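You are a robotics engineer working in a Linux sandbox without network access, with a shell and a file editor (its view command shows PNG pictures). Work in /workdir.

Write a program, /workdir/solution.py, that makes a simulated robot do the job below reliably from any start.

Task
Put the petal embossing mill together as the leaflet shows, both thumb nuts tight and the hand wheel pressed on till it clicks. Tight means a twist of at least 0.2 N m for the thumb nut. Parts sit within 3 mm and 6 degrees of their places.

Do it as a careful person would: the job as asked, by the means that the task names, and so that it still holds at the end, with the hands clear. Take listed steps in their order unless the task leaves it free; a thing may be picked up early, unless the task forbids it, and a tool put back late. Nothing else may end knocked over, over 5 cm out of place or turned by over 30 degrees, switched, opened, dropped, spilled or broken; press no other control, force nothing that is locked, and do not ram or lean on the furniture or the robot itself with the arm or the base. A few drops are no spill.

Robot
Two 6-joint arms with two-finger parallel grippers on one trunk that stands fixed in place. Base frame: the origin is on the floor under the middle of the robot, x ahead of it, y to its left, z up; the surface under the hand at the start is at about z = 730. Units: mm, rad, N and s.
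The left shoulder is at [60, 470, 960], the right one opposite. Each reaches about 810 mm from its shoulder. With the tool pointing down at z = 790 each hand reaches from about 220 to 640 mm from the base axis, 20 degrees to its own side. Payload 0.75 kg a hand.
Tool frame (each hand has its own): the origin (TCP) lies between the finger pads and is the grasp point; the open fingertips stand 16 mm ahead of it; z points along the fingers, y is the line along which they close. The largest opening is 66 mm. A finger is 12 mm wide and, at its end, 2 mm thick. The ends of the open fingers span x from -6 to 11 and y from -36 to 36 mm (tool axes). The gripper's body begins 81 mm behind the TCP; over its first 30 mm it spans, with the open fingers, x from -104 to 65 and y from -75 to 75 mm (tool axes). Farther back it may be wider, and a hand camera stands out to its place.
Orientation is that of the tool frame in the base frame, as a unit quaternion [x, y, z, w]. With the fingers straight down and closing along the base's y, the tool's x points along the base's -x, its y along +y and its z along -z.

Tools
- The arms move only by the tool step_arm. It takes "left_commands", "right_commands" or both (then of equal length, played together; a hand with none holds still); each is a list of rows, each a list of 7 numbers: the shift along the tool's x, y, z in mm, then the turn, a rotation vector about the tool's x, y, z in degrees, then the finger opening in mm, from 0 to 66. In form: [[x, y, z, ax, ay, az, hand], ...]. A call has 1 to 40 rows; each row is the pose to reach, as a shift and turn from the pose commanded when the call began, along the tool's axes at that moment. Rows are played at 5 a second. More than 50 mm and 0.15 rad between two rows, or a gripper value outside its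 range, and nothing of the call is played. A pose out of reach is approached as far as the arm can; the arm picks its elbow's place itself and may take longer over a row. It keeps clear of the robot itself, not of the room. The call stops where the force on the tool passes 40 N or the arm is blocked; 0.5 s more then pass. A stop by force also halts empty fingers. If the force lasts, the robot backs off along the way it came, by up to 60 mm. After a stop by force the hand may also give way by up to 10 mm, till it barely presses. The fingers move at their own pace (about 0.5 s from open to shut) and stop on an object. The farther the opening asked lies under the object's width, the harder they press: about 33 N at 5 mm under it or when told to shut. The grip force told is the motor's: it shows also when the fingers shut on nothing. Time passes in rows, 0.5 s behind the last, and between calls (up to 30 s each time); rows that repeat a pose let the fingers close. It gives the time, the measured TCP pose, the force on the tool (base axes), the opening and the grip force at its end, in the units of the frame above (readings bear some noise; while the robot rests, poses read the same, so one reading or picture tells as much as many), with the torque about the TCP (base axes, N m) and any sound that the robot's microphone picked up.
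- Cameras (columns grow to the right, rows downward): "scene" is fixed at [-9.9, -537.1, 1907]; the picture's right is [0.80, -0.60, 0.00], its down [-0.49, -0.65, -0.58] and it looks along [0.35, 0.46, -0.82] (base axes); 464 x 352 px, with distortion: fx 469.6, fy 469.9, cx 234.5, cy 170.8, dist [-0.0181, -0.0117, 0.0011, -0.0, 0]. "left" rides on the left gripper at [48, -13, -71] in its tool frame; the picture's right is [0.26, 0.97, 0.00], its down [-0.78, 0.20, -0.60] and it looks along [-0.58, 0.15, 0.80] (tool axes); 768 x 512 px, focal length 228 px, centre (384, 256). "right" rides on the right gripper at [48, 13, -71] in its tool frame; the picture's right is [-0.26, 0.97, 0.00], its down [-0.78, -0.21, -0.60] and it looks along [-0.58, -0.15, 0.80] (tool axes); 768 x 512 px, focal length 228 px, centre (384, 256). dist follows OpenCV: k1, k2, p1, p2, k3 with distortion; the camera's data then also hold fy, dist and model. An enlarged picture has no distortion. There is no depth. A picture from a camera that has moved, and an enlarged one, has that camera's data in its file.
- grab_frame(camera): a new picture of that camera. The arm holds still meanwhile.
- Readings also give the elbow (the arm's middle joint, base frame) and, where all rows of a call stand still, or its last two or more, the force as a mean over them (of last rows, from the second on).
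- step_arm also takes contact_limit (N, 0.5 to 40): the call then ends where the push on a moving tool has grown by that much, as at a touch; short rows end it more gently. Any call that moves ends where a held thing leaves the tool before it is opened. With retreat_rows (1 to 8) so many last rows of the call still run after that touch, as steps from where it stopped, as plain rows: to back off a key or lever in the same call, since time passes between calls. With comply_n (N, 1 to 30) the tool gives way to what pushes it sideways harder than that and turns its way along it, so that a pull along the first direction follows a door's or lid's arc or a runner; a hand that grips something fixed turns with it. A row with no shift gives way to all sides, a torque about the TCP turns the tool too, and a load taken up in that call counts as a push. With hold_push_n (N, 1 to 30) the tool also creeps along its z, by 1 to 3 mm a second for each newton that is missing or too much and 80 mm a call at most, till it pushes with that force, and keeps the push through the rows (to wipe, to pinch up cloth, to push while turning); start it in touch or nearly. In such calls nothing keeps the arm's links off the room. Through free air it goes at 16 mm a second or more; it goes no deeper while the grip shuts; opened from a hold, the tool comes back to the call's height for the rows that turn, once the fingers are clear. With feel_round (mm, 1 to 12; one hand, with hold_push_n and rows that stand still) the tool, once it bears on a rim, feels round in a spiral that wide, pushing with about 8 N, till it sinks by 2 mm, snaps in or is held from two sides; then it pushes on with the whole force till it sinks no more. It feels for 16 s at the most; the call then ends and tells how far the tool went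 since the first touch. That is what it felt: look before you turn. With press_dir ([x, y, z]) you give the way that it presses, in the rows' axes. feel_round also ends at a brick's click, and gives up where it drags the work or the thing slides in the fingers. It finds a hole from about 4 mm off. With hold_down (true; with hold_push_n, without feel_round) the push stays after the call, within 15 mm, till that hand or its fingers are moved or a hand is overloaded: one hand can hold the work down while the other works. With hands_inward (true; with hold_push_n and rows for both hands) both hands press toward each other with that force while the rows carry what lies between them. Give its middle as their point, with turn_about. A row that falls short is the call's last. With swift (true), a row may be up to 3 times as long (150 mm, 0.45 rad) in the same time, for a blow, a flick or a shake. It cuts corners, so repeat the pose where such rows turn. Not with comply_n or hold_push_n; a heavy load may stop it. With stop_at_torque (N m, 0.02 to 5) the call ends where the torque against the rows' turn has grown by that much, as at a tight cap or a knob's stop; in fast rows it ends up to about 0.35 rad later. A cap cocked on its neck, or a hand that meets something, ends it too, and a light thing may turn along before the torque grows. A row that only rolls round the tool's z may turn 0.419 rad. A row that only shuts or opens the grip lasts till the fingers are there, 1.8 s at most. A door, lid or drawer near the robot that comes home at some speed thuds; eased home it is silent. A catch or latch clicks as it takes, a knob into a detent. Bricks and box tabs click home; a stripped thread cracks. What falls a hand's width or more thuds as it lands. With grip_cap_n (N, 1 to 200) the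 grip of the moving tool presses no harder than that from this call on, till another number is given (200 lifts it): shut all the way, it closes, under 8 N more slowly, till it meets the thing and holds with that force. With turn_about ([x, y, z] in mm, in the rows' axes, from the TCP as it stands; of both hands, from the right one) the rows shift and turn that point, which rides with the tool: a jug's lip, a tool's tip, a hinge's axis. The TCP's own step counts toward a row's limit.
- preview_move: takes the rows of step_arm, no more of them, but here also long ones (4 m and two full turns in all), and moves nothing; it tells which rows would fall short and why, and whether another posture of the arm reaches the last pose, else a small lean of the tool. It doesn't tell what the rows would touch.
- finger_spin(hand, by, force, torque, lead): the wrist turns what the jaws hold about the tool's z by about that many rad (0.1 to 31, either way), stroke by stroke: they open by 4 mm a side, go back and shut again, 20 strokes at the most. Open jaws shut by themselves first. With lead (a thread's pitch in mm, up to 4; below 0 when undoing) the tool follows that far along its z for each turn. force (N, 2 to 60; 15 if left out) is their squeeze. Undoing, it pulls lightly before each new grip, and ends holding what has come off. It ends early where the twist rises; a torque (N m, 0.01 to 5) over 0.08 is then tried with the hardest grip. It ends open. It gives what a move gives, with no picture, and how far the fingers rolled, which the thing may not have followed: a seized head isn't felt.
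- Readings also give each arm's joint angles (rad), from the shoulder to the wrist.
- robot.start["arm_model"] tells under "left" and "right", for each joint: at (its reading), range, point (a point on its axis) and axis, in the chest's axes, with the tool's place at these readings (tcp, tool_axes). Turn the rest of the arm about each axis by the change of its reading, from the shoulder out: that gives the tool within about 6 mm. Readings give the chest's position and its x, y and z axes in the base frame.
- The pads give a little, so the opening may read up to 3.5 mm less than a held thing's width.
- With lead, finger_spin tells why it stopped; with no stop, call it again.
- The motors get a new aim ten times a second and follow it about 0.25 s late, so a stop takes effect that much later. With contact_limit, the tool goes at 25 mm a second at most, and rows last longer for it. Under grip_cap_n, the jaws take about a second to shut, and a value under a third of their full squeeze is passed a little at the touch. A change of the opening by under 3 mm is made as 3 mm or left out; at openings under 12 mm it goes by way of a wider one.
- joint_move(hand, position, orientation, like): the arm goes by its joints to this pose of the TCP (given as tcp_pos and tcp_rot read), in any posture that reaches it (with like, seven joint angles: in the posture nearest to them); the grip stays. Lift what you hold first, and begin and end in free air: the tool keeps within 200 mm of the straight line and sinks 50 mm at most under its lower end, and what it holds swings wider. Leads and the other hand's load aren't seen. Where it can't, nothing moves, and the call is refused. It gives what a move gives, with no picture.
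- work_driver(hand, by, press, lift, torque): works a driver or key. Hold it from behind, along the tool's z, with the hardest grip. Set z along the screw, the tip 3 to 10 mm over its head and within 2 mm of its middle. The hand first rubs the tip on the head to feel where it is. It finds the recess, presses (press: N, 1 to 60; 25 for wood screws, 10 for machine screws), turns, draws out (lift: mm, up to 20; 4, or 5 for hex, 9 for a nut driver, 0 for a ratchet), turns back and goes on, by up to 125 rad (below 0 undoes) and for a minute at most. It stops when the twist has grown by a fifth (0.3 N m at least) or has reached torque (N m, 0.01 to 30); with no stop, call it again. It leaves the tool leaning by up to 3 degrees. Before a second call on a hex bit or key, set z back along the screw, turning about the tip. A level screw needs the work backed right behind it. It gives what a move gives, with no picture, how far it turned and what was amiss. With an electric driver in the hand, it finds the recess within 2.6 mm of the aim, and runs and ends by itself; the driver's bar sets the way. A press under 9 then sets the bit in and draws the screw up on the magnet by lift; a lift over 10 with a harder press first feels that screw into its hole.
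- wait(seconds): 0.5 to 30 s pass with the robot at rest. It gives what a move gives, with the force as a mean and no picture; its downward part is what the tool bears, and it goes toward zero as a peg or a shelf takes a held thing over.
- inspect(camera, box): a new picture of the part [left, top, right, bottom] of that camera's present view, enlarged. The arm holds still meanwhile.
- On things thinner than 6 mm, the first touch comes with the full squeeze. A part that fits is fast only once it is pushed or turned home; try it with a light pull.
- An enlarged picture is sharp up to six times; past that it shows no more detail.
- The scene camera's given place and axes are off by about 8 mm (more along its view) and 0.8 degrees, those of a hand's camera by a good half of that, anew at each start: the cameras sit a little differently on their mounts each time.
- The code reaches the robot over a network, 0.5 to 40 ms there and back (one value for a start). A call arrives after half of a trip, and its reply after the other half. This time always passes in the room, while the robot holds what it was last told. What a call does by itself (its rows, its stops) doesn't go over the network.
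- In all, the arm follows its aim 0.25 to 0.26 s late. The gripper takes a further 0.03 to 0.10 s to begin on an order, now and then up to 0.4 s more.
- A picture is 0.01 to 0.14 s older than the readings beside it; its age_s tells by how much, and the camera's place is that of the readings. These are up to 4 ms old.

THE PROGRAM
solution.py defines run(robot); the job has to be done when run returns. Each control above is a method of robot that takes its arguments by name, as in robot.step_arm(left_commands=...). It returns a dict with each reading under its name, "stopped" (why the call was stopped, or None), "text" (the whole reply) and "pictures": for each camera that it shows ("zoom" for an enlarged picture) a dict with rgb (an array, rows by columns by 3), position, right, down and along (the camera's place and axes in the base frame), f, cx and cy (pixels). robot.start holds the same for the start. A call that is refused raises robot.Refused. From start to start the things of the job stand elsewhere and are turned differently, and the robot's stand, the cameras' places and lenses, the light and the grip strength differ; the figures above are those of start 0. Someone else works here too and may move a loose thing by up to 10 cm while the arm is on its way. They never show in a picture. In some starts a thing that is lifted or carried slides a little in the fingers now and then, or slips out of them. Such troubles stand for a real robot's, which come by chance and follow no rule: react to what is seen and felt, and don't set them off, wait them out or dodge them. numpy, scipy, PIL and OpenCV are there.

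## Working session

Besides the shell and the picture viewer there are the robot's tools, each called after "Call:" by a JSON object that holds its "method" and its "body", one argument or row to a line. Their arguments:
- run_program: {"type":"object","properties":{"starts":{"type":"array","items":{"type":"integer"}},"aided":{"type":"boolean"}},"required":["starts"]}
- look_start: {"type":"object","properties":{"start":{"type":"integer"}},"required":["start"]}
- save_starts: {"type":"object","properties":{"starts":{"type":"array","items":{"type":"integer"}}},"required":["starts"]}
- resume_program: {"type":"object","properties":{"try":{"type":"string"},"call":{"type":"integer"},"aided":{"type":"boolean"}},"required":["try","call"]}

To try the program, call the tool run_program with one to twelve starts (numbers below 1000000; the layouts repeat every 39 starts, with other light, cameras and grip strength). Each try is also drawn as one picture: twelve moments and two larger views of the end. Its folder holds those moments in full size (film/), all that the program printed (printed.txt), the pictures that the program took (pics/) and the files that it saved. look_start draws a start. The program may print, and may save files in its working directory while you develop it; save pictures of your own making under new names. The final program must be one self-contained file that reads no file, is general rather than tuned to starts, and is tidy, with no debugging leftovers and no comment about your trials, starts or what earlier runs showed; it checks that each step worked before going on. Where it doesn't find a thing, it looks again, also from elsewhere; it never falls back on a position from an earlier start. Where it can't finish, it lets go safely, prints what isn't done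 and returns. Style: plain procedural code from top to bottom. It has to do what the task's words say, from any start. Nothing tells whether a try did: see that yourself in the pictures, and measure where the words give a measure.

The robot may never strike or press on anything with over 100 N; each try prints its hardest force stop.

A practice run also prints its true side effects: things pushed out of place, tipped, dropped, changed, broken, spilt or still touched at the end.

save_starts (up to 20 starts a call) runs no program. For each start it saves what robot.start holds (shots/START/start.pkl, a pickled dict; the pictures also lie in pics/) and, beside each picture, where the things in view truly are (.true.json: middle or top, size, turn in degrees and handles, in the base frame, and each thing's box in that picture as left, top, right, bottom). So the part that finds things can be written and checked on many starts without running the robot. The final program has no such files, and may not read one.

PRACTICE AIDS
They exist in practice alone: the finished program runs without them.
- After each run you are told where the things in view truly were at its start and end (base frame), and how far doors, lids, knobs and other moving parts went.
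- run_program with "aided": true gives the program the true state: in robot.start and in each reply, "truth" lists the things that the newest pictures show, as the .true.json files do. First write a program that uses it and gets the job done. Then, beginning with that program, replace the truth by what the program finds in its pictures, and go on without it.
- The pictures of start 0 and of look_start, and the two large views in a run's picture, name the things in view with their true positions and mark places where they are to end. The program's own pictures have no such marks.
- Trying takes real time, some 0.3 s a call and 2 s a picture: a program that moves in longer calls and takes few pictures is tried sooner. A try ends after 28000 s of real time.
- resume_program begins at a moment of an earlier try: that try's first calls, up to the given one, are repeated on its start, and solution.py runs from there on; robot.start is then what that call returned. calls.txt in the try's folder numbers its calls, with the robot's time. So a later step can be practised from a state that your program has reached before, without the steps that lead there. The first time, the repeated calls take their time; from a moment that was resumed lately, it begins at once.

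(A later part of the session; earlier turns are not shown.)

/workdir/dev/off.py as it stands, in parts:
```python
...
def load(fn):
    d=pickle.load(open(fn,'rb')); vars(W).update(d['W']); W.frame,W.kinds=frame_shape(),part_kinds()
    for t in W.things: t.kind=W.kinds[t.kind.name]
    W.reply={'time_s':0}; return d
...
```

```bash
cd /workdir; cat src/f_plan.py src/g_steps.py src/y_debug.py src/z_test2.py
```

```text
# ---------------------------------------------------------------- choosing grasps

HANDS = list(SIDE)
BACK_OFF, RELAY_COST = 50.0, 3.0


def subset(found, i):
    return Record(**{key: value[i] for key, value in vars(found).items()})


def options(kind, sites, rise, grasps=None, hands=HANDS):
    """All ways in which an arm can hold the part at one of the sites, back off from it and move it by rise."""
    G, widths, costs = (kind.grasps, kind.widths, kind.costs) if grasps is None else grasps
    local = kind.same[:, None] @ G
    site, same, grasp = np.nonzero(np.einsum('ni,sgi->nsg', sites[:, 2, :3], local[..., :3, 2]) < -0.25)
    up = np.einsum('ni,nij->nj', sites[site, 2], local[same, grasp])
    floor = np.minimum(carry(sites, kind.model.skin)[..., 2].min(1), W.board[2, 3])[site]
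    body = (up[:, :3] @ np.vstack(BODY).T).min(1) - 6
    tips = (up[:, :3] @ np.vstack([FINGER[0], FINGER[0] * [1, -1, 1]]).T).min(1) - np.abs(up[:, 1]) * (widths[grasp] / 2 + 4)
    i = np.flatnonzero(up[:, 3] + np.minimum(body, tips) > floor + 0.5)
    site, same, grasp = site[i], same[i], grasp[i]
    T, columns = sites[site] @ local[same, grasp], []
    for h in hands:
        q = joints_for(h, T)
        i = np.flatnonzero(in_reach(q))
        cost = strain(q[i]) + 0.6 * np.arccos(np.clip(-T[i, 2, 2], -1, 1)) ** 2 + costs[grasp[i]] / 2
        for U in (T[i] @ shift(-BACK_OFF * Z), shift(rise) @ T[i]):
            there = joints_for(h, U)
            cost += np.where(np.abs(there - q[i]).max(1) < 0.8, 0.3 * strain(there), np.inf)
        i, cost = i[np.isfinite(cost)], cost[np.isfinite(cost)]
        columns.append((np.full(len(i), HANDS.index(h)), site[i], same[i], grasp[i], widths[grasp[i]], T[i], cost))
    return Record(**dict(zip(('hand', 'site', 'same', 'grasp', 'width', 'T', 'cost'), map(np.concatenate, zip(*columns)))))


def crowding(found, rise, play, shapes):
    """The cost of how near the hand comes to things in each option, its fingers opened by play."""
    room, leaflet = np.full((2, len(found.cost)), 25.0)
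    moves = [(0, 0, play), (0, 0.4, 0), (0.35, 0, play), (0, 1, 0), (1, 0, play)]
    for hand, width in set(zip(found.hand, found.width)):
        for back, part, wider in moves:
            i = np.flatnonzero((found.hand == hand) & (found.width == width) & (room > 0.5))
            for i in np.array_split(i, len(i) // 300 + 1) if len(i) else []:
                h, opening = HANDS[hand], min(width + wider, WIDE_OPEN)
                q = joints_for(h, shift(part * rise) @ found.T[i] @ shift(-back * BACK_OFF * Z))
                room[i] = np.minimum(room[i], hand_room(h, q, opening, shapes))
                if back == part == 0:
                    leaflet[i] = hand_room(h, q, opening, W.leaflet)
    return np.where(room > 0.5, 2 * np.maximum(1 - room / 7, 0) ** 2, np.inf) + 0.15 * np.maximum(8 - leaflet, 0)


def cheapest(found, onward, rise, play, shapes, most=900):
    """The option with the least cost, counting what follows it and how near it comes to things. None if there is none."""
    total, best = found.cost + onward, None
    order = np.argsort(total)[:min(most, np.isfinite(total).sum())]
    for k in range(0, len(order), 45):
        i = order[k:k + 45]
        if best and best.cost < total[i[0]] + 0.15:
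            break
        checked = total[i] + crowding(subset(found, i), rise, play, shapes)
        if checked.min() < (best.cost if best else np.inf):
            best = subset(found, i[np.argmin(checked)])
            best.cost, best.h = checked.min(), HANDS[best.hand]
    return best


def least(index, values, size):
    result = np.full(size, np.inf)
    np.minimum.at(result, index, values)
    return result


def seat_options(kind, seat, grasps=None, hands=HANDS):
    """The ways to hold the part in its seat that leave room for the hand."""
    rise = -kind.way * (kind.entry + 20)
    found = options(kind, (frame_pose() @ seat)[None], frame_pose()[:3, :3] @ rise, grasps, hands)
    if kind.name == 'thumb nut':
        found.cost += stroke_cost(found, seat)
    found = subset(found, np.isfinite(found.cost))
    found.cost += crowding(found, frame_pose()[:3, :3] @ rise, 7, W.fixed + mill_shapes())
    return subset(found, np.isfinite(found.cost))


def free_spots(thing):
    """Places on the board where a part can be laid down."""
    grid = carry(W.board, [[x, y, 12] for x in (-125, -75, -20, 40, 110) for y in np.linspace(-360, 360, 13)])
    room = clearance(grid[:, None], 0, W.holders + mill_shapes() + loose_shapes(thing), 200) - thing.kind.model.radius
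    liking, spots = np.minimum(room, 75) - 0.12 * np.linalg.norm(grid[:, :2] - [380, 0], axis=1) - 1000 * (room < 22), []
    while len(spots) < 8 and liking.max() > -500:
        spots.append(grid[np.argmax(liking)] - 12 * Z)
        liking -= 30 * (np.linalg.norm(grid - spots[-1], axis=1) < 130) + 1000 * (np.linalg.norm(grid - spots[-1], axis=1) < 20)
    return np.array(spots).reshape(-1, 3)


def with_relays(thing, value):
    """Extend the cost of each hand's grasps by ways that lay the part down and take it anew.

    Also gives the places for that, each with the cost from there on.
    """
    kind = thing.kind
    rests = kind.rests[:kind.steady]
    sites = (shift(free_spots(thing))[:, None, None] @ turns_about(Z, 12)[:, None] @ rests).reshape(-1, 4, 4)
    found = options(kind, sites, 30 * Z)
    extra = RELAY_COST + 0.7 * (np.arange(len(sites)) % len(rests) > 0)
    for _ in range(2):
        onward, taken = extra + least(found.site, found.cost + value[found.hand, found.grasp], len(sites)), value
        value = np.minimum(value, least((found.hand, found.grasp), found.cost + onward[found.site], value.shape))
    return value, Record(sites=sites, onward=onward, extra=extra, value=taken)


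def best_pick(thing, T, value):
    found = options(thing.kind, T[None], 30 * Z)
    return cheapest(found, value[found.hand, found.grasp], 30 * Z, 12, obstacles(thing))


def seat_value(kind, seat):
    found = seat_options(kind, seat)
    return least((found.hand, found.grasp), found.cost, (2, len(kind.grasps)))


def plan_pick(thing, seat):
    """The grasp that leads to the seat with the least trouble."""
    value = seat_value(thing.kind, seat)
    choice = best_pick(thing, thing.T, value)
    log('direct', thing.kind.name, choice and (choice.h, choice.cost), 'seat', value.min(1)) #D
    if choice is None or choice.cost > value.min() + RELAY_COST + 1.5:
        choice = best_pick(thing, thing.T, with_relays(thing, value)[0])
    if choice is None:
        raise Trouble(f'there is no way to take the {thing.kind.name}')
    log('pick plan', choice.h, choice.cost, 'width', choice.width, 'tool z', choice.T[:3, 2], 'x', choice.T[:3, 0], 'q', joints_for(choice.h, choice.T)) #D
    return choice


def present_grasp(h):
    arm = W.arms[h]
    return inv(arm.grip)[None], np.array([arm.width]), np.zeros(1)


def plan_relay(h, seat):
    """Where to lay the held part down so that a better grasp is to be had. Without a seat, anywhere."""
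    thing = W.arms[h].held
    value = np.zeros((2, len(thing.kind.grasps))) if seat is None else seat_value(thing.kind, seat)
    relays, best = with_relays(thing, value)[1], None
    found = options(thing.kind, relays.sites, 30 * Z, present_grasp(h), [h])
    for _ in range(10):
        choice = cheapest(found, relays.onward[found.site], 30 * Z, 9, obstacles(thing))
        if choice is None or (best and best.cost < choice.cost + 0.3):
            break
        then = best_pick(thing, relays.sites[choice.site], relays.value)
        choice.cost += relays.extra[choice.site] + (then.cost if then else 50) - relays.onward[choice.site]
        relays.onward[choice.site] = np.inf
        best = choice if best is None or choice.cost < best.cost else best
    if best is None:
        raise Trouble(f'there is no place to lay the {thing.kind.name} down')
    log('relay plan', best.cost, relays.sites[best.site][:3, 3], 'up', relays.sites[best.site][2, :3]) #D
    return best


def stroke_cost(found, seat):
    """A grasp of a nut must leave room to turn it."""
    centre, cost = (frame_pose() @ seat)[:3, 3], np.zeros(len(found.cost))
    for hand, h in enumerate(HANDS):
        i = np.flatnonzero(found.hand == hand)
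        for angle in (-25, -50, -75) if len(i) else []:
            q = joints_for(h, nudge(found.T[i], np.r_[0, 0, 0, angle * DEG * Z], centre))
            cost[i] += np.where(np.abs(q - joints_for(h, found.T[i])).max(1) < 2.2, 0.3 * strain(q), np.inf)
    return cost


# ---------------------------------------------------------------- taking and laying down

ATTEMPTS = 4


def holding():
    return next((h for h, arm in W.arms.items() if arm.held), None)


def forget(thing):
    W.things = [t for t in W.things if t is not thing]


def let_go(h, play):
    """Open the fingers by play and draw the hand back along them."""
    arm = W.arms[h]
    thing, arm.held = arm.held, None
    if thing:
        thing.T = tool_pose(h) @ arm.grip
    set_fingers(h, arm.width + play)
    glide(h, tool_pose(h) @ shift(-BACK_OFF * Z), 8)


def pick(thing, choice):
    """Take a loose part, looking at it twice on the way."""
    h, kind, arm = choice.h, thing.kind, W.arms[choice.h]
    hold, views = inv(thing.T) @ choice.T, []
    arm.fingers, arm.width = WIDE_OPEN, choice.width
    travel(h, joints_for(h, choice.T @ shift(-BACK_OFF * Z)))
    for back in (22, 12):
        before = thing.T @ shift(kind.model.centre)
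        views.insert(0, look_at(h, thing))
        if not find_again(thing, views):
            forget(thing)
            glide(h, tool_pose(h) @ shift(-(BACK_OFF - 22) * (back < 22) * Z - 5 * Z))
            scan(look(h))
            raise Trouble(f'the {kind.name} is not where it was')
        moved = gap(before, thing.T @ shift(kind.model.centre))
        log(' seen again', moved[:3], moved[3:] / DEG) #D
        if np.linalg.norm(moved[:3]) > 12 or np.linalg.norm(moved[3:]) > 12 * DEG:
            raise Trouble(f'the {kind.name} lies differently now')
        arm.fingers = min(WIDE_OPEN, choice.width + 13)
        T = thing.T @ hold
        if back == 22:
            glide(h, T @ shift(-back * Z))
    arrive(h, T @ shift(-back * Z), T[:3, 2], 1.0)
    try:
        push(h, T[:3, 2], back)
        set_fingers(h, 0)
        log(' gripped', arm.opening, 'of', choice.width, W.reply[h + '_finger_force']) #D
        if not -5 < arm.opening - choice.width < 2.5:
            raise Trouble(f'the fingers missed the {kind.name}')
    except Trouble:
        let_go(h, 13)
        raise
    arm.held, arm.grip = thing, inv(tool_pose(h)) @ thing.T
    off_centre = (hold @ shift(PAD))[:3, 3]
    arm.grip = shift(-carry(arm.grip, [off_centre])[0, 1] * Y) @ arm.grip
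    glide(h, shift(30 * Z) @ tool_pose(h), 7)
    measure_grip(h, [look_at(h, thing)])
    return h


def measure_grip(h, views):
    """See how the held part sits between the fingers."""
    arm, V = W.arms[h], views[0]
    kind, guess = arm.held.kind, V.tool @ arm.grip
    others, axes = covers(V, arm.held) + mill_shapes(), V.tool[:3, :3]
    fit = fit_part(views, kind, guess, belief(guess, [3, 0.8, 3], [2.5, 6, 2.5], axes), others)
    if fit.score < 0.6:
        pinch = carry(V.tool, [PAD])[0]
        turned = [nudge(guess, np.r_[0, 0, 0, a * DEG * axes[:, 1]], pinch) for a in range(-48, 49, 6)]
        fits = [fit_part(views, kind, T, belief(T, [5, 2, 5], [4, 8, 4], axes), others, (12, 8, 5, 3, 2, 1.2))
                for T in sweep(V, kind.model, turned, 14, others, 5)]
        fit = max(fits + [fit], key=lambda f: f.score)
    change = gap(arm.grip @ shift(kind.model.centre), inv(V.tool) @ fit.T @ shift(kind.model.centre))
    show(V, kind.model, fit.T, others, f'grip {fit.score:.2f}'); log(' grip', fit.score, change[:3], change[3:] / DEG, 'opening', arm.opening) #D
    if fit.score > 0.35:
        arm.grip = inv(V.tool) @ fit.T


def put_down(h, seat=None):
    """Lay the held part on the board, ready for a better grasp."""
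    arm = W.arms[h]
    for _ in range(3):
        choice = plan_relay(h, seat)
        site = choice.T @ arm.grip
        travel(h, joints_for(h, shift(60 * Z) @ choice.T) if in_reach(joints_for(h, shift(60 * Z) @ choice.T))
               else joints_for(h, shift(30 * Z) @ choice.T))
        scan(look(h))
        if clearance(carry(site[None], arm.held.kind.model.skin), 0, W.holders + mill_shapes() + loose_shapes())[0] > 10:
            break
    measure_grip(h, [look_at(h, arm.held)])
    arrive(h, shift(9 * Z) @ site @ inv(arm.grip), -Z, 2.5)
    push(h, -Z, 14, 2.0)
    let_go(h, 9)


def push(h, way, depth, lag=3.0):
    """Go on along way in short stages, until depth or until the tool is held up. Gives how far it came."""
    for done in np.linspace(0, depth, int(depth / 6.1) + 2)[1:]:
        behind = advance(h, way * depth / (int(depth / 6.1) + 1))
        if behind > lag:
            break
    return done - behind


# ---------------------------------------------------------------- fitting parts in

def see_mill(h, seat, size):
    """Look at a seat, close up and whole. Gives the views and the frame's pose in them."""
    views = [look(h, seat, size), look(h)]
    F = sight_frame(views[::-1])
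    if F is None and find_frame(views[1]):
        F = sight_frame([place_view(V) for V in views[::-1]])
    log(' frame seen', F is not None) #D
    return views, F


def aim(h, seat):
    """The tool pose that has the held part in its seat, by new pictures of both."""
    arm = W.arms[h]
    model = arm.held.kind.model
    here, there = middle_of(model, tool_pose(h) @ arm.grip), middle_of(model, frame_pose() @ seat)
    views, F = see_mill(h, 0.7 * here + 0.3 * there, 1.3 * model.radius + 0.4 * np.linalg.norm(here - there) + 8)
    measure_grip(h, views)
    if F is None:
        raise Trouble('the frame is not to be seen')
    show(views[0], [(model, views[0].tool @ arm.grip), (W.frame, F)], None, covers(views[0]) + mill_shapes(), 'aim') #D
    return F @ seat @ inv(arm.grip)


def bring(h, seat):
    """Carry the held part before its seat, and gives the seat as this grasp meets it. None if the grasp does not suit."""
    kind = W.arms[h].held.kind
    found = seat_options(kind, seat, present_grasp(h), [h])
    if not len(found.cost):
        return None
    choice = subset(found, np.argmin(found.cost))
    log('bring', choice.cost, 'tool z', choice.T[:3, 2], 'x', choice.T[:3, 0], 'q', joints_for(h, choice.T)) #D
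    travel(h, joints_for(h, shift(-(kind.entry + 20) * frame_pose()[:3, :3] @ kind.way) @ choice.T))
    return seat @ kind.same[choice.same]


def insert(h, seat):
    """Lower the held part into its seat."""
    kind = W.arms[h].held.kind
    T = aim(h, seat)
    way = frame_pose()[:3, :3] @ kind.way
    outside = shift(-(kind.entry + 15) * way) @ T
    try:
        arrive(h, shift(-(kind.entry + 6) * way) @ T, way, 1.2)
        if kind.entry > kind.gate + 5:
            glide(h, shift(-(kind.gate + 4) * way) @ T, 7)
        for attempt in range(3):
            arrive(h, shift(-kind.gate * way) @ aim(h, seat), way, 0.55)
            came = push(h, way, kind.gate + 3)
            miss = gap(tool_pose(h), aim(h, seat))
            log(' pushed', came, 'of', kind.gate, 'left', miss[:3], miss[3:] / DEG) #D
            if miss[:3] @ way < 1.5:
                return
            glide(h, shift(-(kind.gate + 2 - miss[:3] @ way) * way) @ tool_pose(h), 5)
        raise Trouble(f'the {kind.name} does not go in')
    except Trouble:
        glide(h, shift((outside - tool_pose(h))[:3, 3] @ way * way) @ tool_pose(h), 6)
        raise


def check_seat(h, thing, seat):
    """See whether a part just let go lies in its seat."""
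    kind = thing.kind
    views, F = see_mill(h, middle_of(kind.model, thing.T), 1.3 * kind.model.radius + 15)
    T = (frame_pose() if F is None else F) @ seat
    others = covers(views[0], thing) + mill_shapes()
    fit = fit_part(views, kind, T, belief(T, 2.5, 3), others)
    miss = gap(T @ shift(kind.model.centre), fit.T @ shift(kind.model.centre))
    show(views[0], kind.model, fit.T, others, f'seat {fit.score:.2f}'); log(' seat', kind.name, fit.score, miss[:3], miss[3:] / DEG) #D
    thing.T = fit.T
    return fit.score > 0.4 and np.linalg.norm(miss[:3]) < 2.5 and np.linalg.norm(miss[3:]) < 5 * DEG


def recover():
    """After a trouble: a hand that has lost its part opens, and the part is to be looked for."""
    for h, arm in W.arms.items():
        if arm.held and take_in(W.robot.wait(seconds=0.5)) and arm.opening < arm.width - 6:
            W.lost_at = middle_of(arm.held.kind.model, tool_pose(h) @ arm.grip) * [1, 1, 0] + W.board[2, 3] * Z
            forget(arm.held)
            arm.held, arm.fingers = None, WIDE_OPEN


def choose(name, seat):
    """The loose part of this kind that lies most to the seat's side."""
    if missing(name) > 0:
        search([name], [] if W.lost_at is None else [W.lost_at])
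    loose = [t for t in W.things if t.kind.name == name and t.seat is None]
    if not loose:
        raise Trouble(f'no {name} is to be found')
    return max(loose, key=lambda t: t.T[1, 3] * seat[1, 3])


def mount(name, seat):
    """Put one part in its seat. Gives whether it worked."""
    for attempt in range(ATTEMPTS):
        try:
            h = holding()
            if h is None:
                thing = choose(name, seat)
                h = pick(thing, plan_pick(thing, seat))
            thing, as_held = W.arms[h].held, bring(h, seat)
            if as_held is None:
                put_down(h, seat)
                continue
            insert(h, as_held)
            let_go(h, 7)
            if check_seat(h, thing, as_held):
                thing.seat = seat
                return True
        except Trouble as trouble:
            log('TROUBLE', trouble) #D
            recover()
    return False


import pickle, time, os
LOG, SHOWN, KEPT, T0, VERBOSE = [], [], [], time.time(), 0
def log(*a, level=0):
    np.set_printoptions(precision=2, suppress=True, linewidth=200)
    s = ' '.join(f'{x:.2f}' if isinstance(x, (float, np.floating)) else str(x) for x in a)
    t = getattr(W, 'reply', {}).get('time_s', 0)
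    with open('log.txt', 'a') as f: f.write(f'[{t:6.1f} {time.time()-T0:5.0f}] {s}\n')
def keep(V):
    V.n = len(KEPT); KEPT.append(dict(n=V.n, hand=V.hand, q=V.q, f=V.f, c=V.c, opening=W.arms[V.hand].opening, state=W.state.copy(), tint=V.tint, t=W.reply.get('time_s')))
def show(V, model, T, others, text):
    im = (255 * (V.rgb[:, :, ::-1] / 255.) ** 0.75).astype(np.uint8).copy()
    for m, U, col in [(model, T, (0, 255, 255))] if not isinstance(model, list) else [(m, U, c) for (m, U), c in zip(model, [(0, 255, 255), (255, 0, 255), (0, 255, 0)])]:
        oth = [o for o in others if o[0] is not m or np.abs(o[1] - U).max() > 10]
        for p in project(V, carry(U, m.at[visible(V, m, U, oth, 700)]))[0]:
            cv2.circle(im, tuple(np.round(p * 16).astype(int)), 14, col, -1, cv2.LINE_AA, 4)
    cv2.putText(im, f'{len(SHOWN)} v{getattr(V,"n",-1)} {text}', (5, 28), 0, 0.9, (0, 0, 0), 5); cv2.putText(im, f'{len(SHOWN)} v{getattr(V,"n",-1)} {text}', (5, 28), 0, 0.9, (0, 255, 255), 2)
    cv2.imwrite(f'show_{len(SHOWN):03d}.jpg', im, [1, 80]); SHOWN.append(text); log(f'  show {len(SHOWN)-1} v{getattr(V,"n",-1)}', text)
def dump(name='state.pkl'):
    d = {k: v for k, v in vars(W).items() if k not in ('robot', 'reply')}
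    pickle.dump(dict(W=d, kept=KEPT), open(name, 'wb'))
DRIVES = []
def note_drive(h, learn):
    a = W.arms[h]
    DRIVES.append(dict(h=h, learn=learn, way=a.way.copy(), aim=a.aim, goal=a.goal, q=a.q.copy(), mass=a.held.kind.mass if a.held else 0, force=a.force, t=W.reply['time_s']))
def checkpoint(k):
    log('CHECKPOINT', k, 'time', W.reply['time_s'])
    dump(f'state_{k}.pkl'); pickle.dump(DRIVES, open('drives.pkl', 'wb'))
def restore(robot, fn):
    d = pickle.load(open(fn, 'rb'))['W']
    vars(W).update(d); W.robot, W.frame, W.kinds = robot, frame_shape(), part_kinds()
    for t in W.things: t.kind = W.kinds[t.kind.name]
    take_in(robot.wait(seconds=0.5))
def resumed(robot):
    """Restores the checkpoint named in /workdir/dev/resume.txt if this is a resumed try; gives the next step."""
    if robot.start['time_s'] < 1: return None
    import glob, re
    for run in open('/workdir/dev/resume.txt').read().split():
        for m in re.finditer(r'CHECKPOINT (\d+) time ([\d.]+)', open(f'/workdir/runs/{run}/log.txt').read()):
            if abs(float(m[2]) - robot.start['time_s']) < 0.06:
                restore(robot, f'/workdir/runs/{run}/state_{m[1]}.pkl'); log('resumed', run, m[1])
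                return int(m[1])
    raise RuntimeError(f'no checkpoint at {robot.start["time_s"]}')


def run(robot):
    try:
        first = resumed(robot)
        if first is None:
            begin(robot)
            survey()
            take_in(robot.wait(seconds=0.5)); checkpoint(0)
        for k, (name, place) in list(enumerate(SEATS))[first or 0:7]:
            log('=====', k, name)
            if not mount(name, shift(place)):
                print('not done:', name); break
            take_in(robot.wait(seconds=0.5)); checkpoint(k + 1)
    except Trouble as t:
        log('TROUBLE', t)
    finally:
        dump(); pickle.dump(DRIVES, open('drives.pkl', 'wb'))
```

```bash
cd /workdir; cat dev/lg.sh; ls dev; ls runs | tail -20; ls runs/010_start9 | head -30; cat runs/010_start9/log.txt | grep -v "arrive\|advance" | head -120
```

```text
#!/bin/bash
# lg.sh run pattern_from nlines
grep -A${3:-60} -m1 -- "$2" /workdir/runs/$1/log.txt | grep -v '  frame \(left\|right\)' | sed 's/  */ /g; s/np.float64//g' | cut -c1-170
ba0.py
dims.py
explore1.py
explore2.py
explore3.py
fit.py
kin.py
lg.sh
mont.py
off.py
002_start0
003_start8
004_start8
005_start5
005_start8
006_start0
006_start4
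006_start9
007_start0
007_start4
007_start9
008_start0
008_start9
009_start0
010_start12
010_start7
010_start9
011_start9
012_start0
012_start9
calls.txt
drives.pkl
film
film.png
log.txt
pics
printed.txt
show_000.jpg
show_001.jpg
show_002.jpg
show_003.jpg
show_004.jpg
show_005.jpg
show_006.jpg
show_007.jpg
show_008.jpg
show_009.jpg
show_010.jpg
show_011.jpg
show_012.jpg
show_013.jpg
show_014.jpg
show_015.jpg
show_016.jpg
show_017.jpg
show_018.jpg
show_019.jpg
show_020.jpg
show_021.jpg
show_022.jpg
[   0.0     3] mount left 0.89 [-0.58 -5.28 -5.25]
[   0.0     3] mount right 0.87 [-1.68 -2.05 -0.16]
[   3.4     6]   frame left 0.71 [1.82 3.43 4.46] [-3.04  1.59  0.04] 0.93
[   9.3    15]   show 0 v2 frame 0.77
[   9.3    16]   frame right 0.77 [-0.37 29.65 12.75] [4.53 2.18 2.93] 4.20
[  15.5    25]   show 1 v4 frame 0.78
[  15.5    25]   frame right 0.78 [-0.36 -0.78  0.44] [ 0.53 -0.04 -0.28] 1.09
[  26.6    39]   show 2 v6 frame 0.77
[  26.6    39]   frame right 0.77 [0.15 2.53 2.19] [-0.57  0.18 -0.04] 5.29
[  43.1    58]   show 3 v8 frame 0.78
[  43.1    58]   frame left 0.78 [ 5.44 16.31  4.81] [-0.99  0.05  0.67] 6.87
[  49.3    66]   show 4 v10 frame 0.81
[  49.3    66]   frame left 0.81 [-2.67  2.17 -0.88] [-0.22  0.7  -0.1 ] 3.97
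[  60.1    79]   show 5 v12 frame 0.80
[  60.1    79]   frame left 0.80 [-1.71 -1.08 -0.55] [-0.34  0.68 -1.14] 5.07
[  60.1    79] board [425.1   28.22 739.18] [ 0.    0.   -0.42] (813.0093994140625, 338.51556396484375)
[  60.1    81]   show 6 v13 rubber  0.72 0.72
[  60.1    81] found rubber roller [338.18 325.07 765.34] up [-0.09  0.    1.  ] yaw 179.31
[  60.1    82]   show 7 v14 bridge  0.42 0.19
[  60.1    83]   show 8 v15 pressur 0.93 0.93
[  60.1    83] found pressure block [342.94  53.02 745.97] up [0. 0. 1.] yaw 14.49
[  60.1    85]   show 9 v16 pressur 0.77 0.77
[  60.1    85] found pressure block [580.69 156.98 746.87] up [-0.   -0.01  1.  ] yaw -90.23
[  60.1    87]   show 10 v17 bearing 0.39 0.21
[  60.1    90]   show 11 v18 bearing 0.54 0.00
[  69.9    99]   show 12 v20 bridge  0.94 0.94
[  69.9    99] found bridge plate [517.88 297.87 750.29] up [ 0.02 -0.01  1.  ] yaw -0.77
[  69.9   100]   show 13 v21 thumb n 0.85 0.85
[  69.9   100] found thumb nut [290.5  191.46 747.73] up [0.01 0.   1.  ] yaw 165.00
[  69.9   102]   show 14 v22 bearing 0.48 0.16
[  82.2   116]   show 15 v24 hand wh 0.81 0.81
[  82.2   116] found hand wheel [ 493.87 -306.75  776.26] up [-0.07  0.04  1.  ] yaw -0.04
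[  82.2   117]   show 16 v25 brass r 0.84 0.84
[  82.2   117] found brass roller [ 336.61 -261.48  762.01] up [-0.09  0.01  1.  ] yaw -0.22
[  82.2   119]   show 17 v26 feed ta 0.73 0.73
[  82.2   119] found feed table [ 542.25 -124.06  753.97] up [ 0.01 -0.01  1.  ] yaw 35.50
[  82.2   120]   show 18 v27 thumb n 0.85 0.85
[  82.2   120] found thumb nut [ 569.69 -240.24  747.19] up [ 0. -0.  1.] yaw 120.00
[  82.2   123]   show 19 v28 bearing 0.20 0.13
[  82.2   126]   show 20 v29 bearing 0.08 0.07
[  82.2   130]   show 21 v30 bearing 0.06 0.03
[  82.2   133]   show 22 v31 bearing 0.07 0.04
[  82.2   133] holder at [ 515.59 -182.38  751.18] 560.30
[  96.3   144]   show 23 v33 bearing 0.83 0.83
[  96.3   144] found bearing block [273.43  31.06 753.56] up [-0.01 -0.    1.  ] yaw 144.77
[  96.3   146]   show 24 v34 bearing 0.78 0.78
[  96.3   146] found bearing block [487.26 184.68 751.65] up [-0. -0.  1.] yaw 101.19
[  98.4   147] CHECKPOINT 0 time 98.40
[  98.4   147] ===== 0 rubber roller
[  98.4   148] direct rubber roller ('left', np.float64(0.9391956285128273)) seat [0.27 0.3 ]
[  98.4   148] pick plan left 0.94 width 33.20 tool z [ 0.09  0.26 -0.96] x [-0.01  0.97  0.26] q [ 0.66  0.38  2.16 -0.33  0.73 -0.63]
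[ 109.2   159]   show 25 v35 again 0.69 0.69
[ 109.2   159]  seen again [-0.43  3.89 -3.39] [-1.14  0.01 -0.11]
[ 110.9   162]   show 26 v36 again 0.70 0.70
[ 110.9   162]  seen again [-0.01  0.08 -0.24] [-0.4   0.01 -0.11]
[ 123.3   175]  gripped 33.00 of 33.20 32.70
[ 125.0   179]   show 27 v37 grip 0.70
[ 125.0   179]  grip 0.70 [ 0.09 -0.16  0.3 ] [ 0.01  0.6  -0.04] opening 33.00
[ 125.0   179] bring 0.27 tool z [ 0.25 -0.26 -0.93] x [-0.07 -0.97  0.25] q [0.82 0.76 1.29 0.01 0.72 2.36]
[ 132.4   192]   show 28 v39 frame 0.83
[ 132.4   192]   frame left 0.83 [-0.86  0.34  0.18] [ 0.47  0.27 -0.19] 2.26
[ 132.4   192]  frame seen True
[ 132.4   192]   show 29 v38 grip 0.82
[ 132.4   192]  grip 0.82 [-0.14  0.04 -0.3 ] [ 0.04  0.54 -0.14] opening 33.00
[ 132.4   192]   show 30 v38 aim
[ 138.3   203]   show 31 v41 frame 0.82
[ 138.3   203]   frame left 0.82 [-0.57  0.05  0.24] [-0.01  0.21 -0.18] 1.88
[ 138.3   203]  frame seen True
[ 138.3   203]   show 32 v40 grip 0.84
[ 138.3   203]  grip 0.84 [ 0.07 -0.   -0.09] [ 0.01  0.23 -0.03] opening 33.00
[ 138.3   203]   show 33 v40 aim
[ 146.6   218]   show 34 v43 frame 0.84
[ 146.6   218]   frame left 0.84 [-0.29 -0.02 -0.02] [-0.12  0.19 -0.07] 0.90
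[ 146.6   218]  frame seen True
[ 146.6   218]   show 35 v42 grip 0.85
[ 146.6   218]  grip 0.85 [-0.03 -0.05 -0.04] [-0.    0.    0.01] opening 33.00
[ 146.6   218]   show 36 v42 aim
[ 146.6   218]  pushed 1.86 of 17 left [ -0.32  -0.38 -15.26] [0.06 0.03 0.05]
[ 147.8   222]   show 37 v45 frame 0.85
[ 147.8   222]   frame left 0.85 [-0.2   0.07  0.14] [-0.12  0.17 -0.03] 0.64
[ 147.8   222]  frame seen True
[ 147.8   222]   show 38 v44 grip 0.82
[ 147.8   222]  grip 0.82 [ 0.12  0.1  -0.02] [-0.    0.05  0.01] opening 33.00
[ 147.8   222]   show 39 v44 aim
[ 162.7   247]   show 40 v47 frame 0.84
[ 162.7   248]   frame left 0.84 [-0.19 -0.04  0.02] [-0.09  0.12 -0.03] 0.38
[ 162.7   248]  frame seen True
[ 162.7   248]   show 41 v46 grip 0.85
[ 162.7   248]  grip 0.85 [-0.12 -0.1   0.02] [-0.    0.01  0.02] opening 33.00
[ 162.7   248]   show 42 v46 aim
[ 162.7   248]  pushed 4.72 of 17 left [  0.4   -0.41 -12.32] [ 0.23  0.01 -0.43]
[ 164.1   253]   show 43 v49 frame 0.84
[ 164.1   253]   frame left 0.84 [ 0.13 -0.1   0.02] [-0.06  0.14 -0.02] 0.39
[ 164.1   253]  frame seen True
[ 164.1   253]   show 44 v48 grip 0.85
[ 164.1   253]  grip 0.85 [0.03 0.01 0.07] [ 0.   -0.02 -0.01] opening 33.00
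[ 164.1   253]   show 45 v48 aim
[ 170.8   266]   show 46 v51 frame 0.83
[ 170.8   266]   frame left 0.83 [-0.02  0.1   0.09] [-0.04  0.11 -0.03] 0.23
[ 170.8   266]  frame seen True
[ 170.8   266]   show 47 v50 grip 0.85
[ 170.8   266]  grip 0.85 [-0.05  0.01  0.03] [-0.   -0.08  0.  ] opening 33.00
[ 170.8   266]   show 48 v50 aim
[ 170.8   266]  pushed -0.63 of 17 left [  0.39   0.7  -17.52] [ 0.21  0.33 -0.21]
[ 172.1   270]   show 49 v53 frame 0.85
[ 172.1   270]   frame left 0.85 [-0.12  0.18  0.13] [-0.04  0.12  0.01] 0.35
[ 172.1   270]  frame seen True
[ 172.1   270]   show 50 v52 grip 0.84
[ 172.1   270]  grip 0.84 [ 0.03  0.   -0.05] [-0.01  0.09  0.03] opening 33.00
[ 172.1   270]   show 51 v52 aim
[ 190.7   302]   show 52 v55 frame 0.85
[ 190.7   302]   frame left 0.85 [-0.15  0.02  0.09] [-0.18  0.11  0.  ] 0.63
[ 190.7   302]  frame seen True
[ 190.7   302]   show 53 v54 grip 0.85
[ 190.7   302]  grip 0.85 [-0.08  0.01  0.02] [ 0.02  0.01 -0.09] opening 33.00
[ 190.7   302]   show 54 v54 aim
[ 190.7   302]  pushed 16.70 of 17 left [-0.11  1.41 -0.3 ] [-0.06  0.17  0.08]
[ 195.1   309]   show 55 v57 frame 0.83
[ 195.1   309]   frame left 0.83 [0.23 0.14 0.24] [0.14 0.1  0.  ] 0.62
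[ 195.1   309]  frame seen True
```

```bash
cd /workdir; ls -ld --time-style=full-iso runs/* solution.py src/*; cat runs/010_start9/printed.txt | head; ls shots/9 shots/9/pics
```

```text
drwxr-xr-x 4 agent agent  4096 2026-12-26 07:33:41.729770674 +0000 runs/002_start0
drwxr-xr-x 4 agent agent  4096 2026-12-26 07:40:16.725789558 +0000 runs/003_start8
drwxr-xr-x 4 agent agent  4096 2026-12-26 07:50:53.861820017 +0000 runs/004_start8
drwxr-xr-x 4 agent agent  4096 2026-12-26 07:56:21.685835689 +0000 runs/005_start5
drwxr-xr-x 4 agent agent  4096 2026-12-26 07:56:20.281835622 +0000 runs/005_start8
drwxr-xr-x 4 agent agent  4096 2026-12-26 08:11:46.817879916 +0000 runs/006_start0
drwxr-xr-x 4 agent agent  4096 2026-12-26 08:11:45.561879856 +0000 runs/006_start4
drwxr-xr-x 4 agent agent  4096 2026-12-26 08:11:46.245879889 +0000 runs/006_start9
drwxr-xr-x 4 agent agent  4096 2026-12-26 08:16:51.297894472 +0000 runs/007_start0
drwxr-xr-x 4 agent agent  4096 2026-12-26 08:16:30.785893491 +0000 runs/007_start4
drwxr-xr-x 4 agent agent  4096 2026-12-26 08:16:10.601892526 +0000 runs/007_start9
drwxr-xr-x 4 agent agent  4096 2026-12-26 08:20:49.161905843 +0000 runs/008_start0
drwxr-xr-x 4 agent agent  4096 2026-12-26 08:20:47.853905781 +0000 runs/008_start9
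drwxr-xr-x 4 agent agent  4096 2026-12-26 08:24:48.149917268 +0000 runs/009_start0
drwxr-xr-x 4 agent agent  4096 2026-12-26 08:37:04.969952493 +0000 runs/010_start12
drwxr-xr-x 4 agent agent 16384 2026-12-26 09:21:07.566078826 +0000 runs/010_start7
drwxr-xr-x 4 agent agent 20480 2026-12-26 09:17:06.486067301 +0000 runs/010_start9
drwxr-xr-x 4 agent agent  4096 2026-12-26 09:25:25.206091143 +0000 runs/011_start9
drwxr-xr-x 4 agent agent  4096 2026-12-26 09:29:04.282101616 +0000 runs/012_start0
drwxr-xr-x 4 agent agent  4096 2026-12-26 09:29:02.622101536 +0000 runs/012_start9
-rw-r--r-- 1 agent agent 80609 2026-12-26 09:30:16.790105082 +0000 solution.py
-rw-r--r-- 1 agent agent  5334 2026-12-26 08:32:25.980991187 +0000 src/a_geom.py
-rw-r--r-- 1 agent agent 12460 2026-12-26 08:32:25.981288447 +0000 src/b_models.py
-rw-r--r-- 1 agent agent  9898 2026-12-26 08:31:21.617601938 +0000 src/c_vision.py
-rw-r--r-- 1 agent agent 11688 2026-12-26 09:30:16.744346449 +0000 src/d_motion.py
-rw-r--r-- 1 agent agent 19936 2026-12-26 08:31:21.616411846 +0000 src/e_world.py
-rw-r--r-- 1 agent agent  8534 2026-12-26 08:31:21.593936078 +0000 src/f_plan.py
-rw-r--r-- 1 agent agent  9319 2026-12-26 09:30:16.747754224 +0000 src/g_steps.py
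-rw-r--r-- 1 agent agent  2862 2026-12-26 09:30:16.750615129 +0000 src/y_debug.py
-rw-r--r-- 1 agent agent  2028 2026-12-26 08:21:01.633344301 +0000 src/z_exp4.py
-rw-r--r-- 1 agent agent  1779 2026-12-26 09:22:46.354083548 +0000 src/z_exp5.py
-rw-r--r-- 1 agent agent  1797 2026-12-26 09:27:04.453151054 +0000 src/z_exp6.py
-rw-r--r-- 1 agent agent   772 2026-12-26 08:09:08.409389656 +0000 src/z_test1.py
-rw-r--r-- 1 agent agent   578 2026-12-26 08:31:21.625791190 +0000 src/z_test2.py
not done: bearing block
shots/9:
pics
start.pkl

shots/9/pics:
000_left.json
000_left.png
000_left.true.json
000_right.json
000_right.png
000_right.true.json
000_scene.json
000_scene.png
000_scene.true.json
```

View /workdir/runs/010_start9/show_006.jpg

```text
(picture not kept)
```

```bash
cd /workdir; cat shots/9/pics/000_scene.true.json | python -c "
import json,sys
d=json.load(sys.stdin)
print(type(d))
for t in (d if isinstance(d,list) else d.get('things',d)): print(json.dumps(t)[:400])
"; cat dev/off.py; cat dev/mont.py | head -40; ls runs/010_start9/pics | head -5; cat runs/010_start9/pics/$(ls runs/010_start9/pics | head -1) | head -c 600
```

```text
<class 'dict'>
{"name": "rubber roller", "centre": [340.0, 310.0, 763.0], "size": [33.0, 33.0, 165.0], "yaw": 133.0, "tilt": 90, "foot_top_z": [746.0, 779.0], "box": [183, 104, 201, 138]}
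{"name": "brass vein roller", "centre": [340.0, -260.0, 763.0], "size": [33.0, 33.0, 146.0], "yaw": 179.0, "tilt": 90, "foot_top_z": [746.0, 779.0], "box": [245, 254, 275, 318]}
{"name": "bearing block", "centre": [278.0, 31.0, 755.0], "size": [19.0, 28.0, 33.0], "yaw": 55.0, "tilt": 0, "foot_top_z": [739.0, 772.0], "box": [189, 185, 203, 200]}
{"name": "pressure block", "centre": [586.0, 162.0, 747.0], "size": [19.0, 28.0, 16.0], "yaw": -1.0, "tilt": 0, "foot_top_z": [739.0, 755.0], "box": [280, 132, 289, 143]}
{"name": "bearing block", "centre": [490.0, 185.0, 755.0], "size": [19.0, 28.0, 33.0], "yaw": -168.0, "tilt": 0, "foot_top_z": [739.0, 772.0], "box": [247, 130, 257, 145]}
{"name": "pressure block", "centre": [347.0, 54.0, 747.0], "size": [19.0, 28.0, 16.0], "yaw": 105.0, "tilt": 0, "foot_top_z": [739.0, 755.0], "box": [213, 176, 225, 188]}
{"name": "bridge plate", "centre": [520.0, 300.0, 753.0], "size": [152.0, 56.0, 8.0], "yaw": -90.0, "tilt": 0, "foot_top_z": [749.0, 757.0], "box": [232, 97, 265, 131]}
{"name": "feed table", "centre": [542.0, -126.0, 761.0], "size": [58.0, 50.0, 44.0], "yaw": 126.0, "tilt": 0, "foot_top_z": [739.0, 783.0], "box": [302, 194, 333, 222]}
{"name": "thumb nut", "centre": [293.0, 191.0, 746.0], "size": [27.0, 27.0, 15.0], "yaw": 139.0, "tilt": 0, "foot_top_z": [739.0, 754.0], "box": [182, 148, 192, 157]}
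{"name": "thumb nut", "centre": [575.0, -238.0, 746.0], "size": [27.0, 27.0, 15.0], "yaw": -167.0, "tilt": 0, "foot_top_z": [739.0, 754.0], "box": [344, 242, 357, 254]}
{"name": "hand wheel", "centre": [500.0, -306.0, 773.0], "size": [55.0, 55.0, 32.0], "yaw": 90.0, "tilt": 92, "foot_top_z": [745.0, 801.0], "box": [327, 270, 354, 292]}
{"name": "mill frame", "centre": [446.0, 30.0, 806.0], "size": [152.0, 128.0, 135.0], "yaw": -90.0, "tilt": 0, "foot_top_z": [739.0, 874.0], "box": [225, 126, 290, 208]}
{"name": "purple craft board", "centre": [430.0, 30.0, 751.0], "size": [820.0, 340.0, 43.0], "yaw": -90.0, "tilt": 0, "foot_top_z": [730.0, 773.0], "box": [165, 89, 395, 355]}
import sys,time,pickle,os; sys.path[:0]=['/workdir','/workdir/dev']
import numpy as np, solution as S
from solution import *
np.set_printoptions(precision=2,suppress=True,linewidth=200)
def load(fn):
    d=pickle.load(open(fn,'rb')); vars(W).update(d['W']); W.frame,W.kinds=frame_shape(),part_kinds()
    for t in W.things: t.kind=W.kinds[t.kind.name]
    W.reply={'time_s':0}; return d
S.log=lambda *a,**k: print(*[f'{x:.2f}' if isinstance(x,float) else x for x in a])
import cv2,numpy as np
def mont(ims,cols,fn,w=None):
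    if w: ims=[cv2.resize(i,(w,int(w*i.shape[0]/i.shape[1])),interpolation=cv2.INTER_AREA) for i in ims]
    H=max(i.shape[0] for i in ims); W=max(i.shape[1] for i in ims)
    rows=(len(ims)+cols-1)//cols
    M=np.zeros((H*rows,W*cols,3),np.uint8)
    for k,i in enumerate(ims): M[k//cols*H:k//cols*H+i.shape[0],k%cols*W:k%cols*W+i.shape[1]]=i
    cv2.imwrite(fn,M)
def bgr(p,tag=None,g=0.75):
    im=(255*(p['rgb'][:,:,::-1]/255.)**g).astype(np.uint8).copy()
    if tag: cv2.putText(im,tag,(5,20),0,0.6,(0,255,255),1,cv2.LINE_AA)
    return im
def plots(panels,fn,cols=3,w=440,h=300):
    ims=[]
    for title,curves in panels:
        im=np.full((h,w,3),255,np.uint8)
        xs=np.concatenate([np.asarray(c[0],float) for c in curves]); ys=np.concatenate([np.asarray(c[1],float) for c in curves])
        x0,x1,y0,y1=xs.min(),xs.max()+1e-9,ys.min(),ys.max()+1e-9
        f=lambda x,y:(int(45+(x-x0)/(x1-x0)*(w-55)),int(h-22-(y-y0)/(y1-y0)*(h-45)))
        for k in range(5):
            x=x0+(x1-x0)*k/4; y=y0+(y1-y0)*k/4
            cv2.line(im,f(x,y0),f(x,y1),(225,225,225)); cv2.line(im,f(x0,y),f(x1,y),(225,225,225))
            cv2.putText(im,f'{x:.3g}',(f(x,y0)[0]-18,h-6),0,0.38,(0,0,0),1,cv2.LINE_AA); cv2.putText(im,f'{y:.3g}',(1,f(x0,y)[1]+4),0,0.38,(0,0,0),1,cv2.LINE_AA)
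        for c,col in zip(curves,[(200,0,0),(0,0,220),(0,150,0),(0,140,220),(150,0,150),(100,100,100)]*3):
            P=[f(x,y) for x,y in zip(c[0],c[1])]
            if len(c)<3: cv2.polylines(im,[np.array(P)],False,col,1,cv2.LINE_AA)
            for p in P: cv2.circle(im,p,2,col,-1)
        cv2.putText(im,title,(50,15),0,0.5,(0,0,0),1,cv2.LINE_AA); ims.append(im)
    mont(ims,cols,fn)
000_left.json
000_left.png
000_right.json
000_right.png
000_scene.json
{"position": [277.9, 290.7, 1148.5], "right": [-0.2557, 0.9667, 0.008], "down": [0.7806, 0.2016, 0.5916], "along": [0.5702, 0.1576, -0.8063], "f": 227.7, "cx": 384.0, "cy": 256.0, "age_s": 0.036}
```

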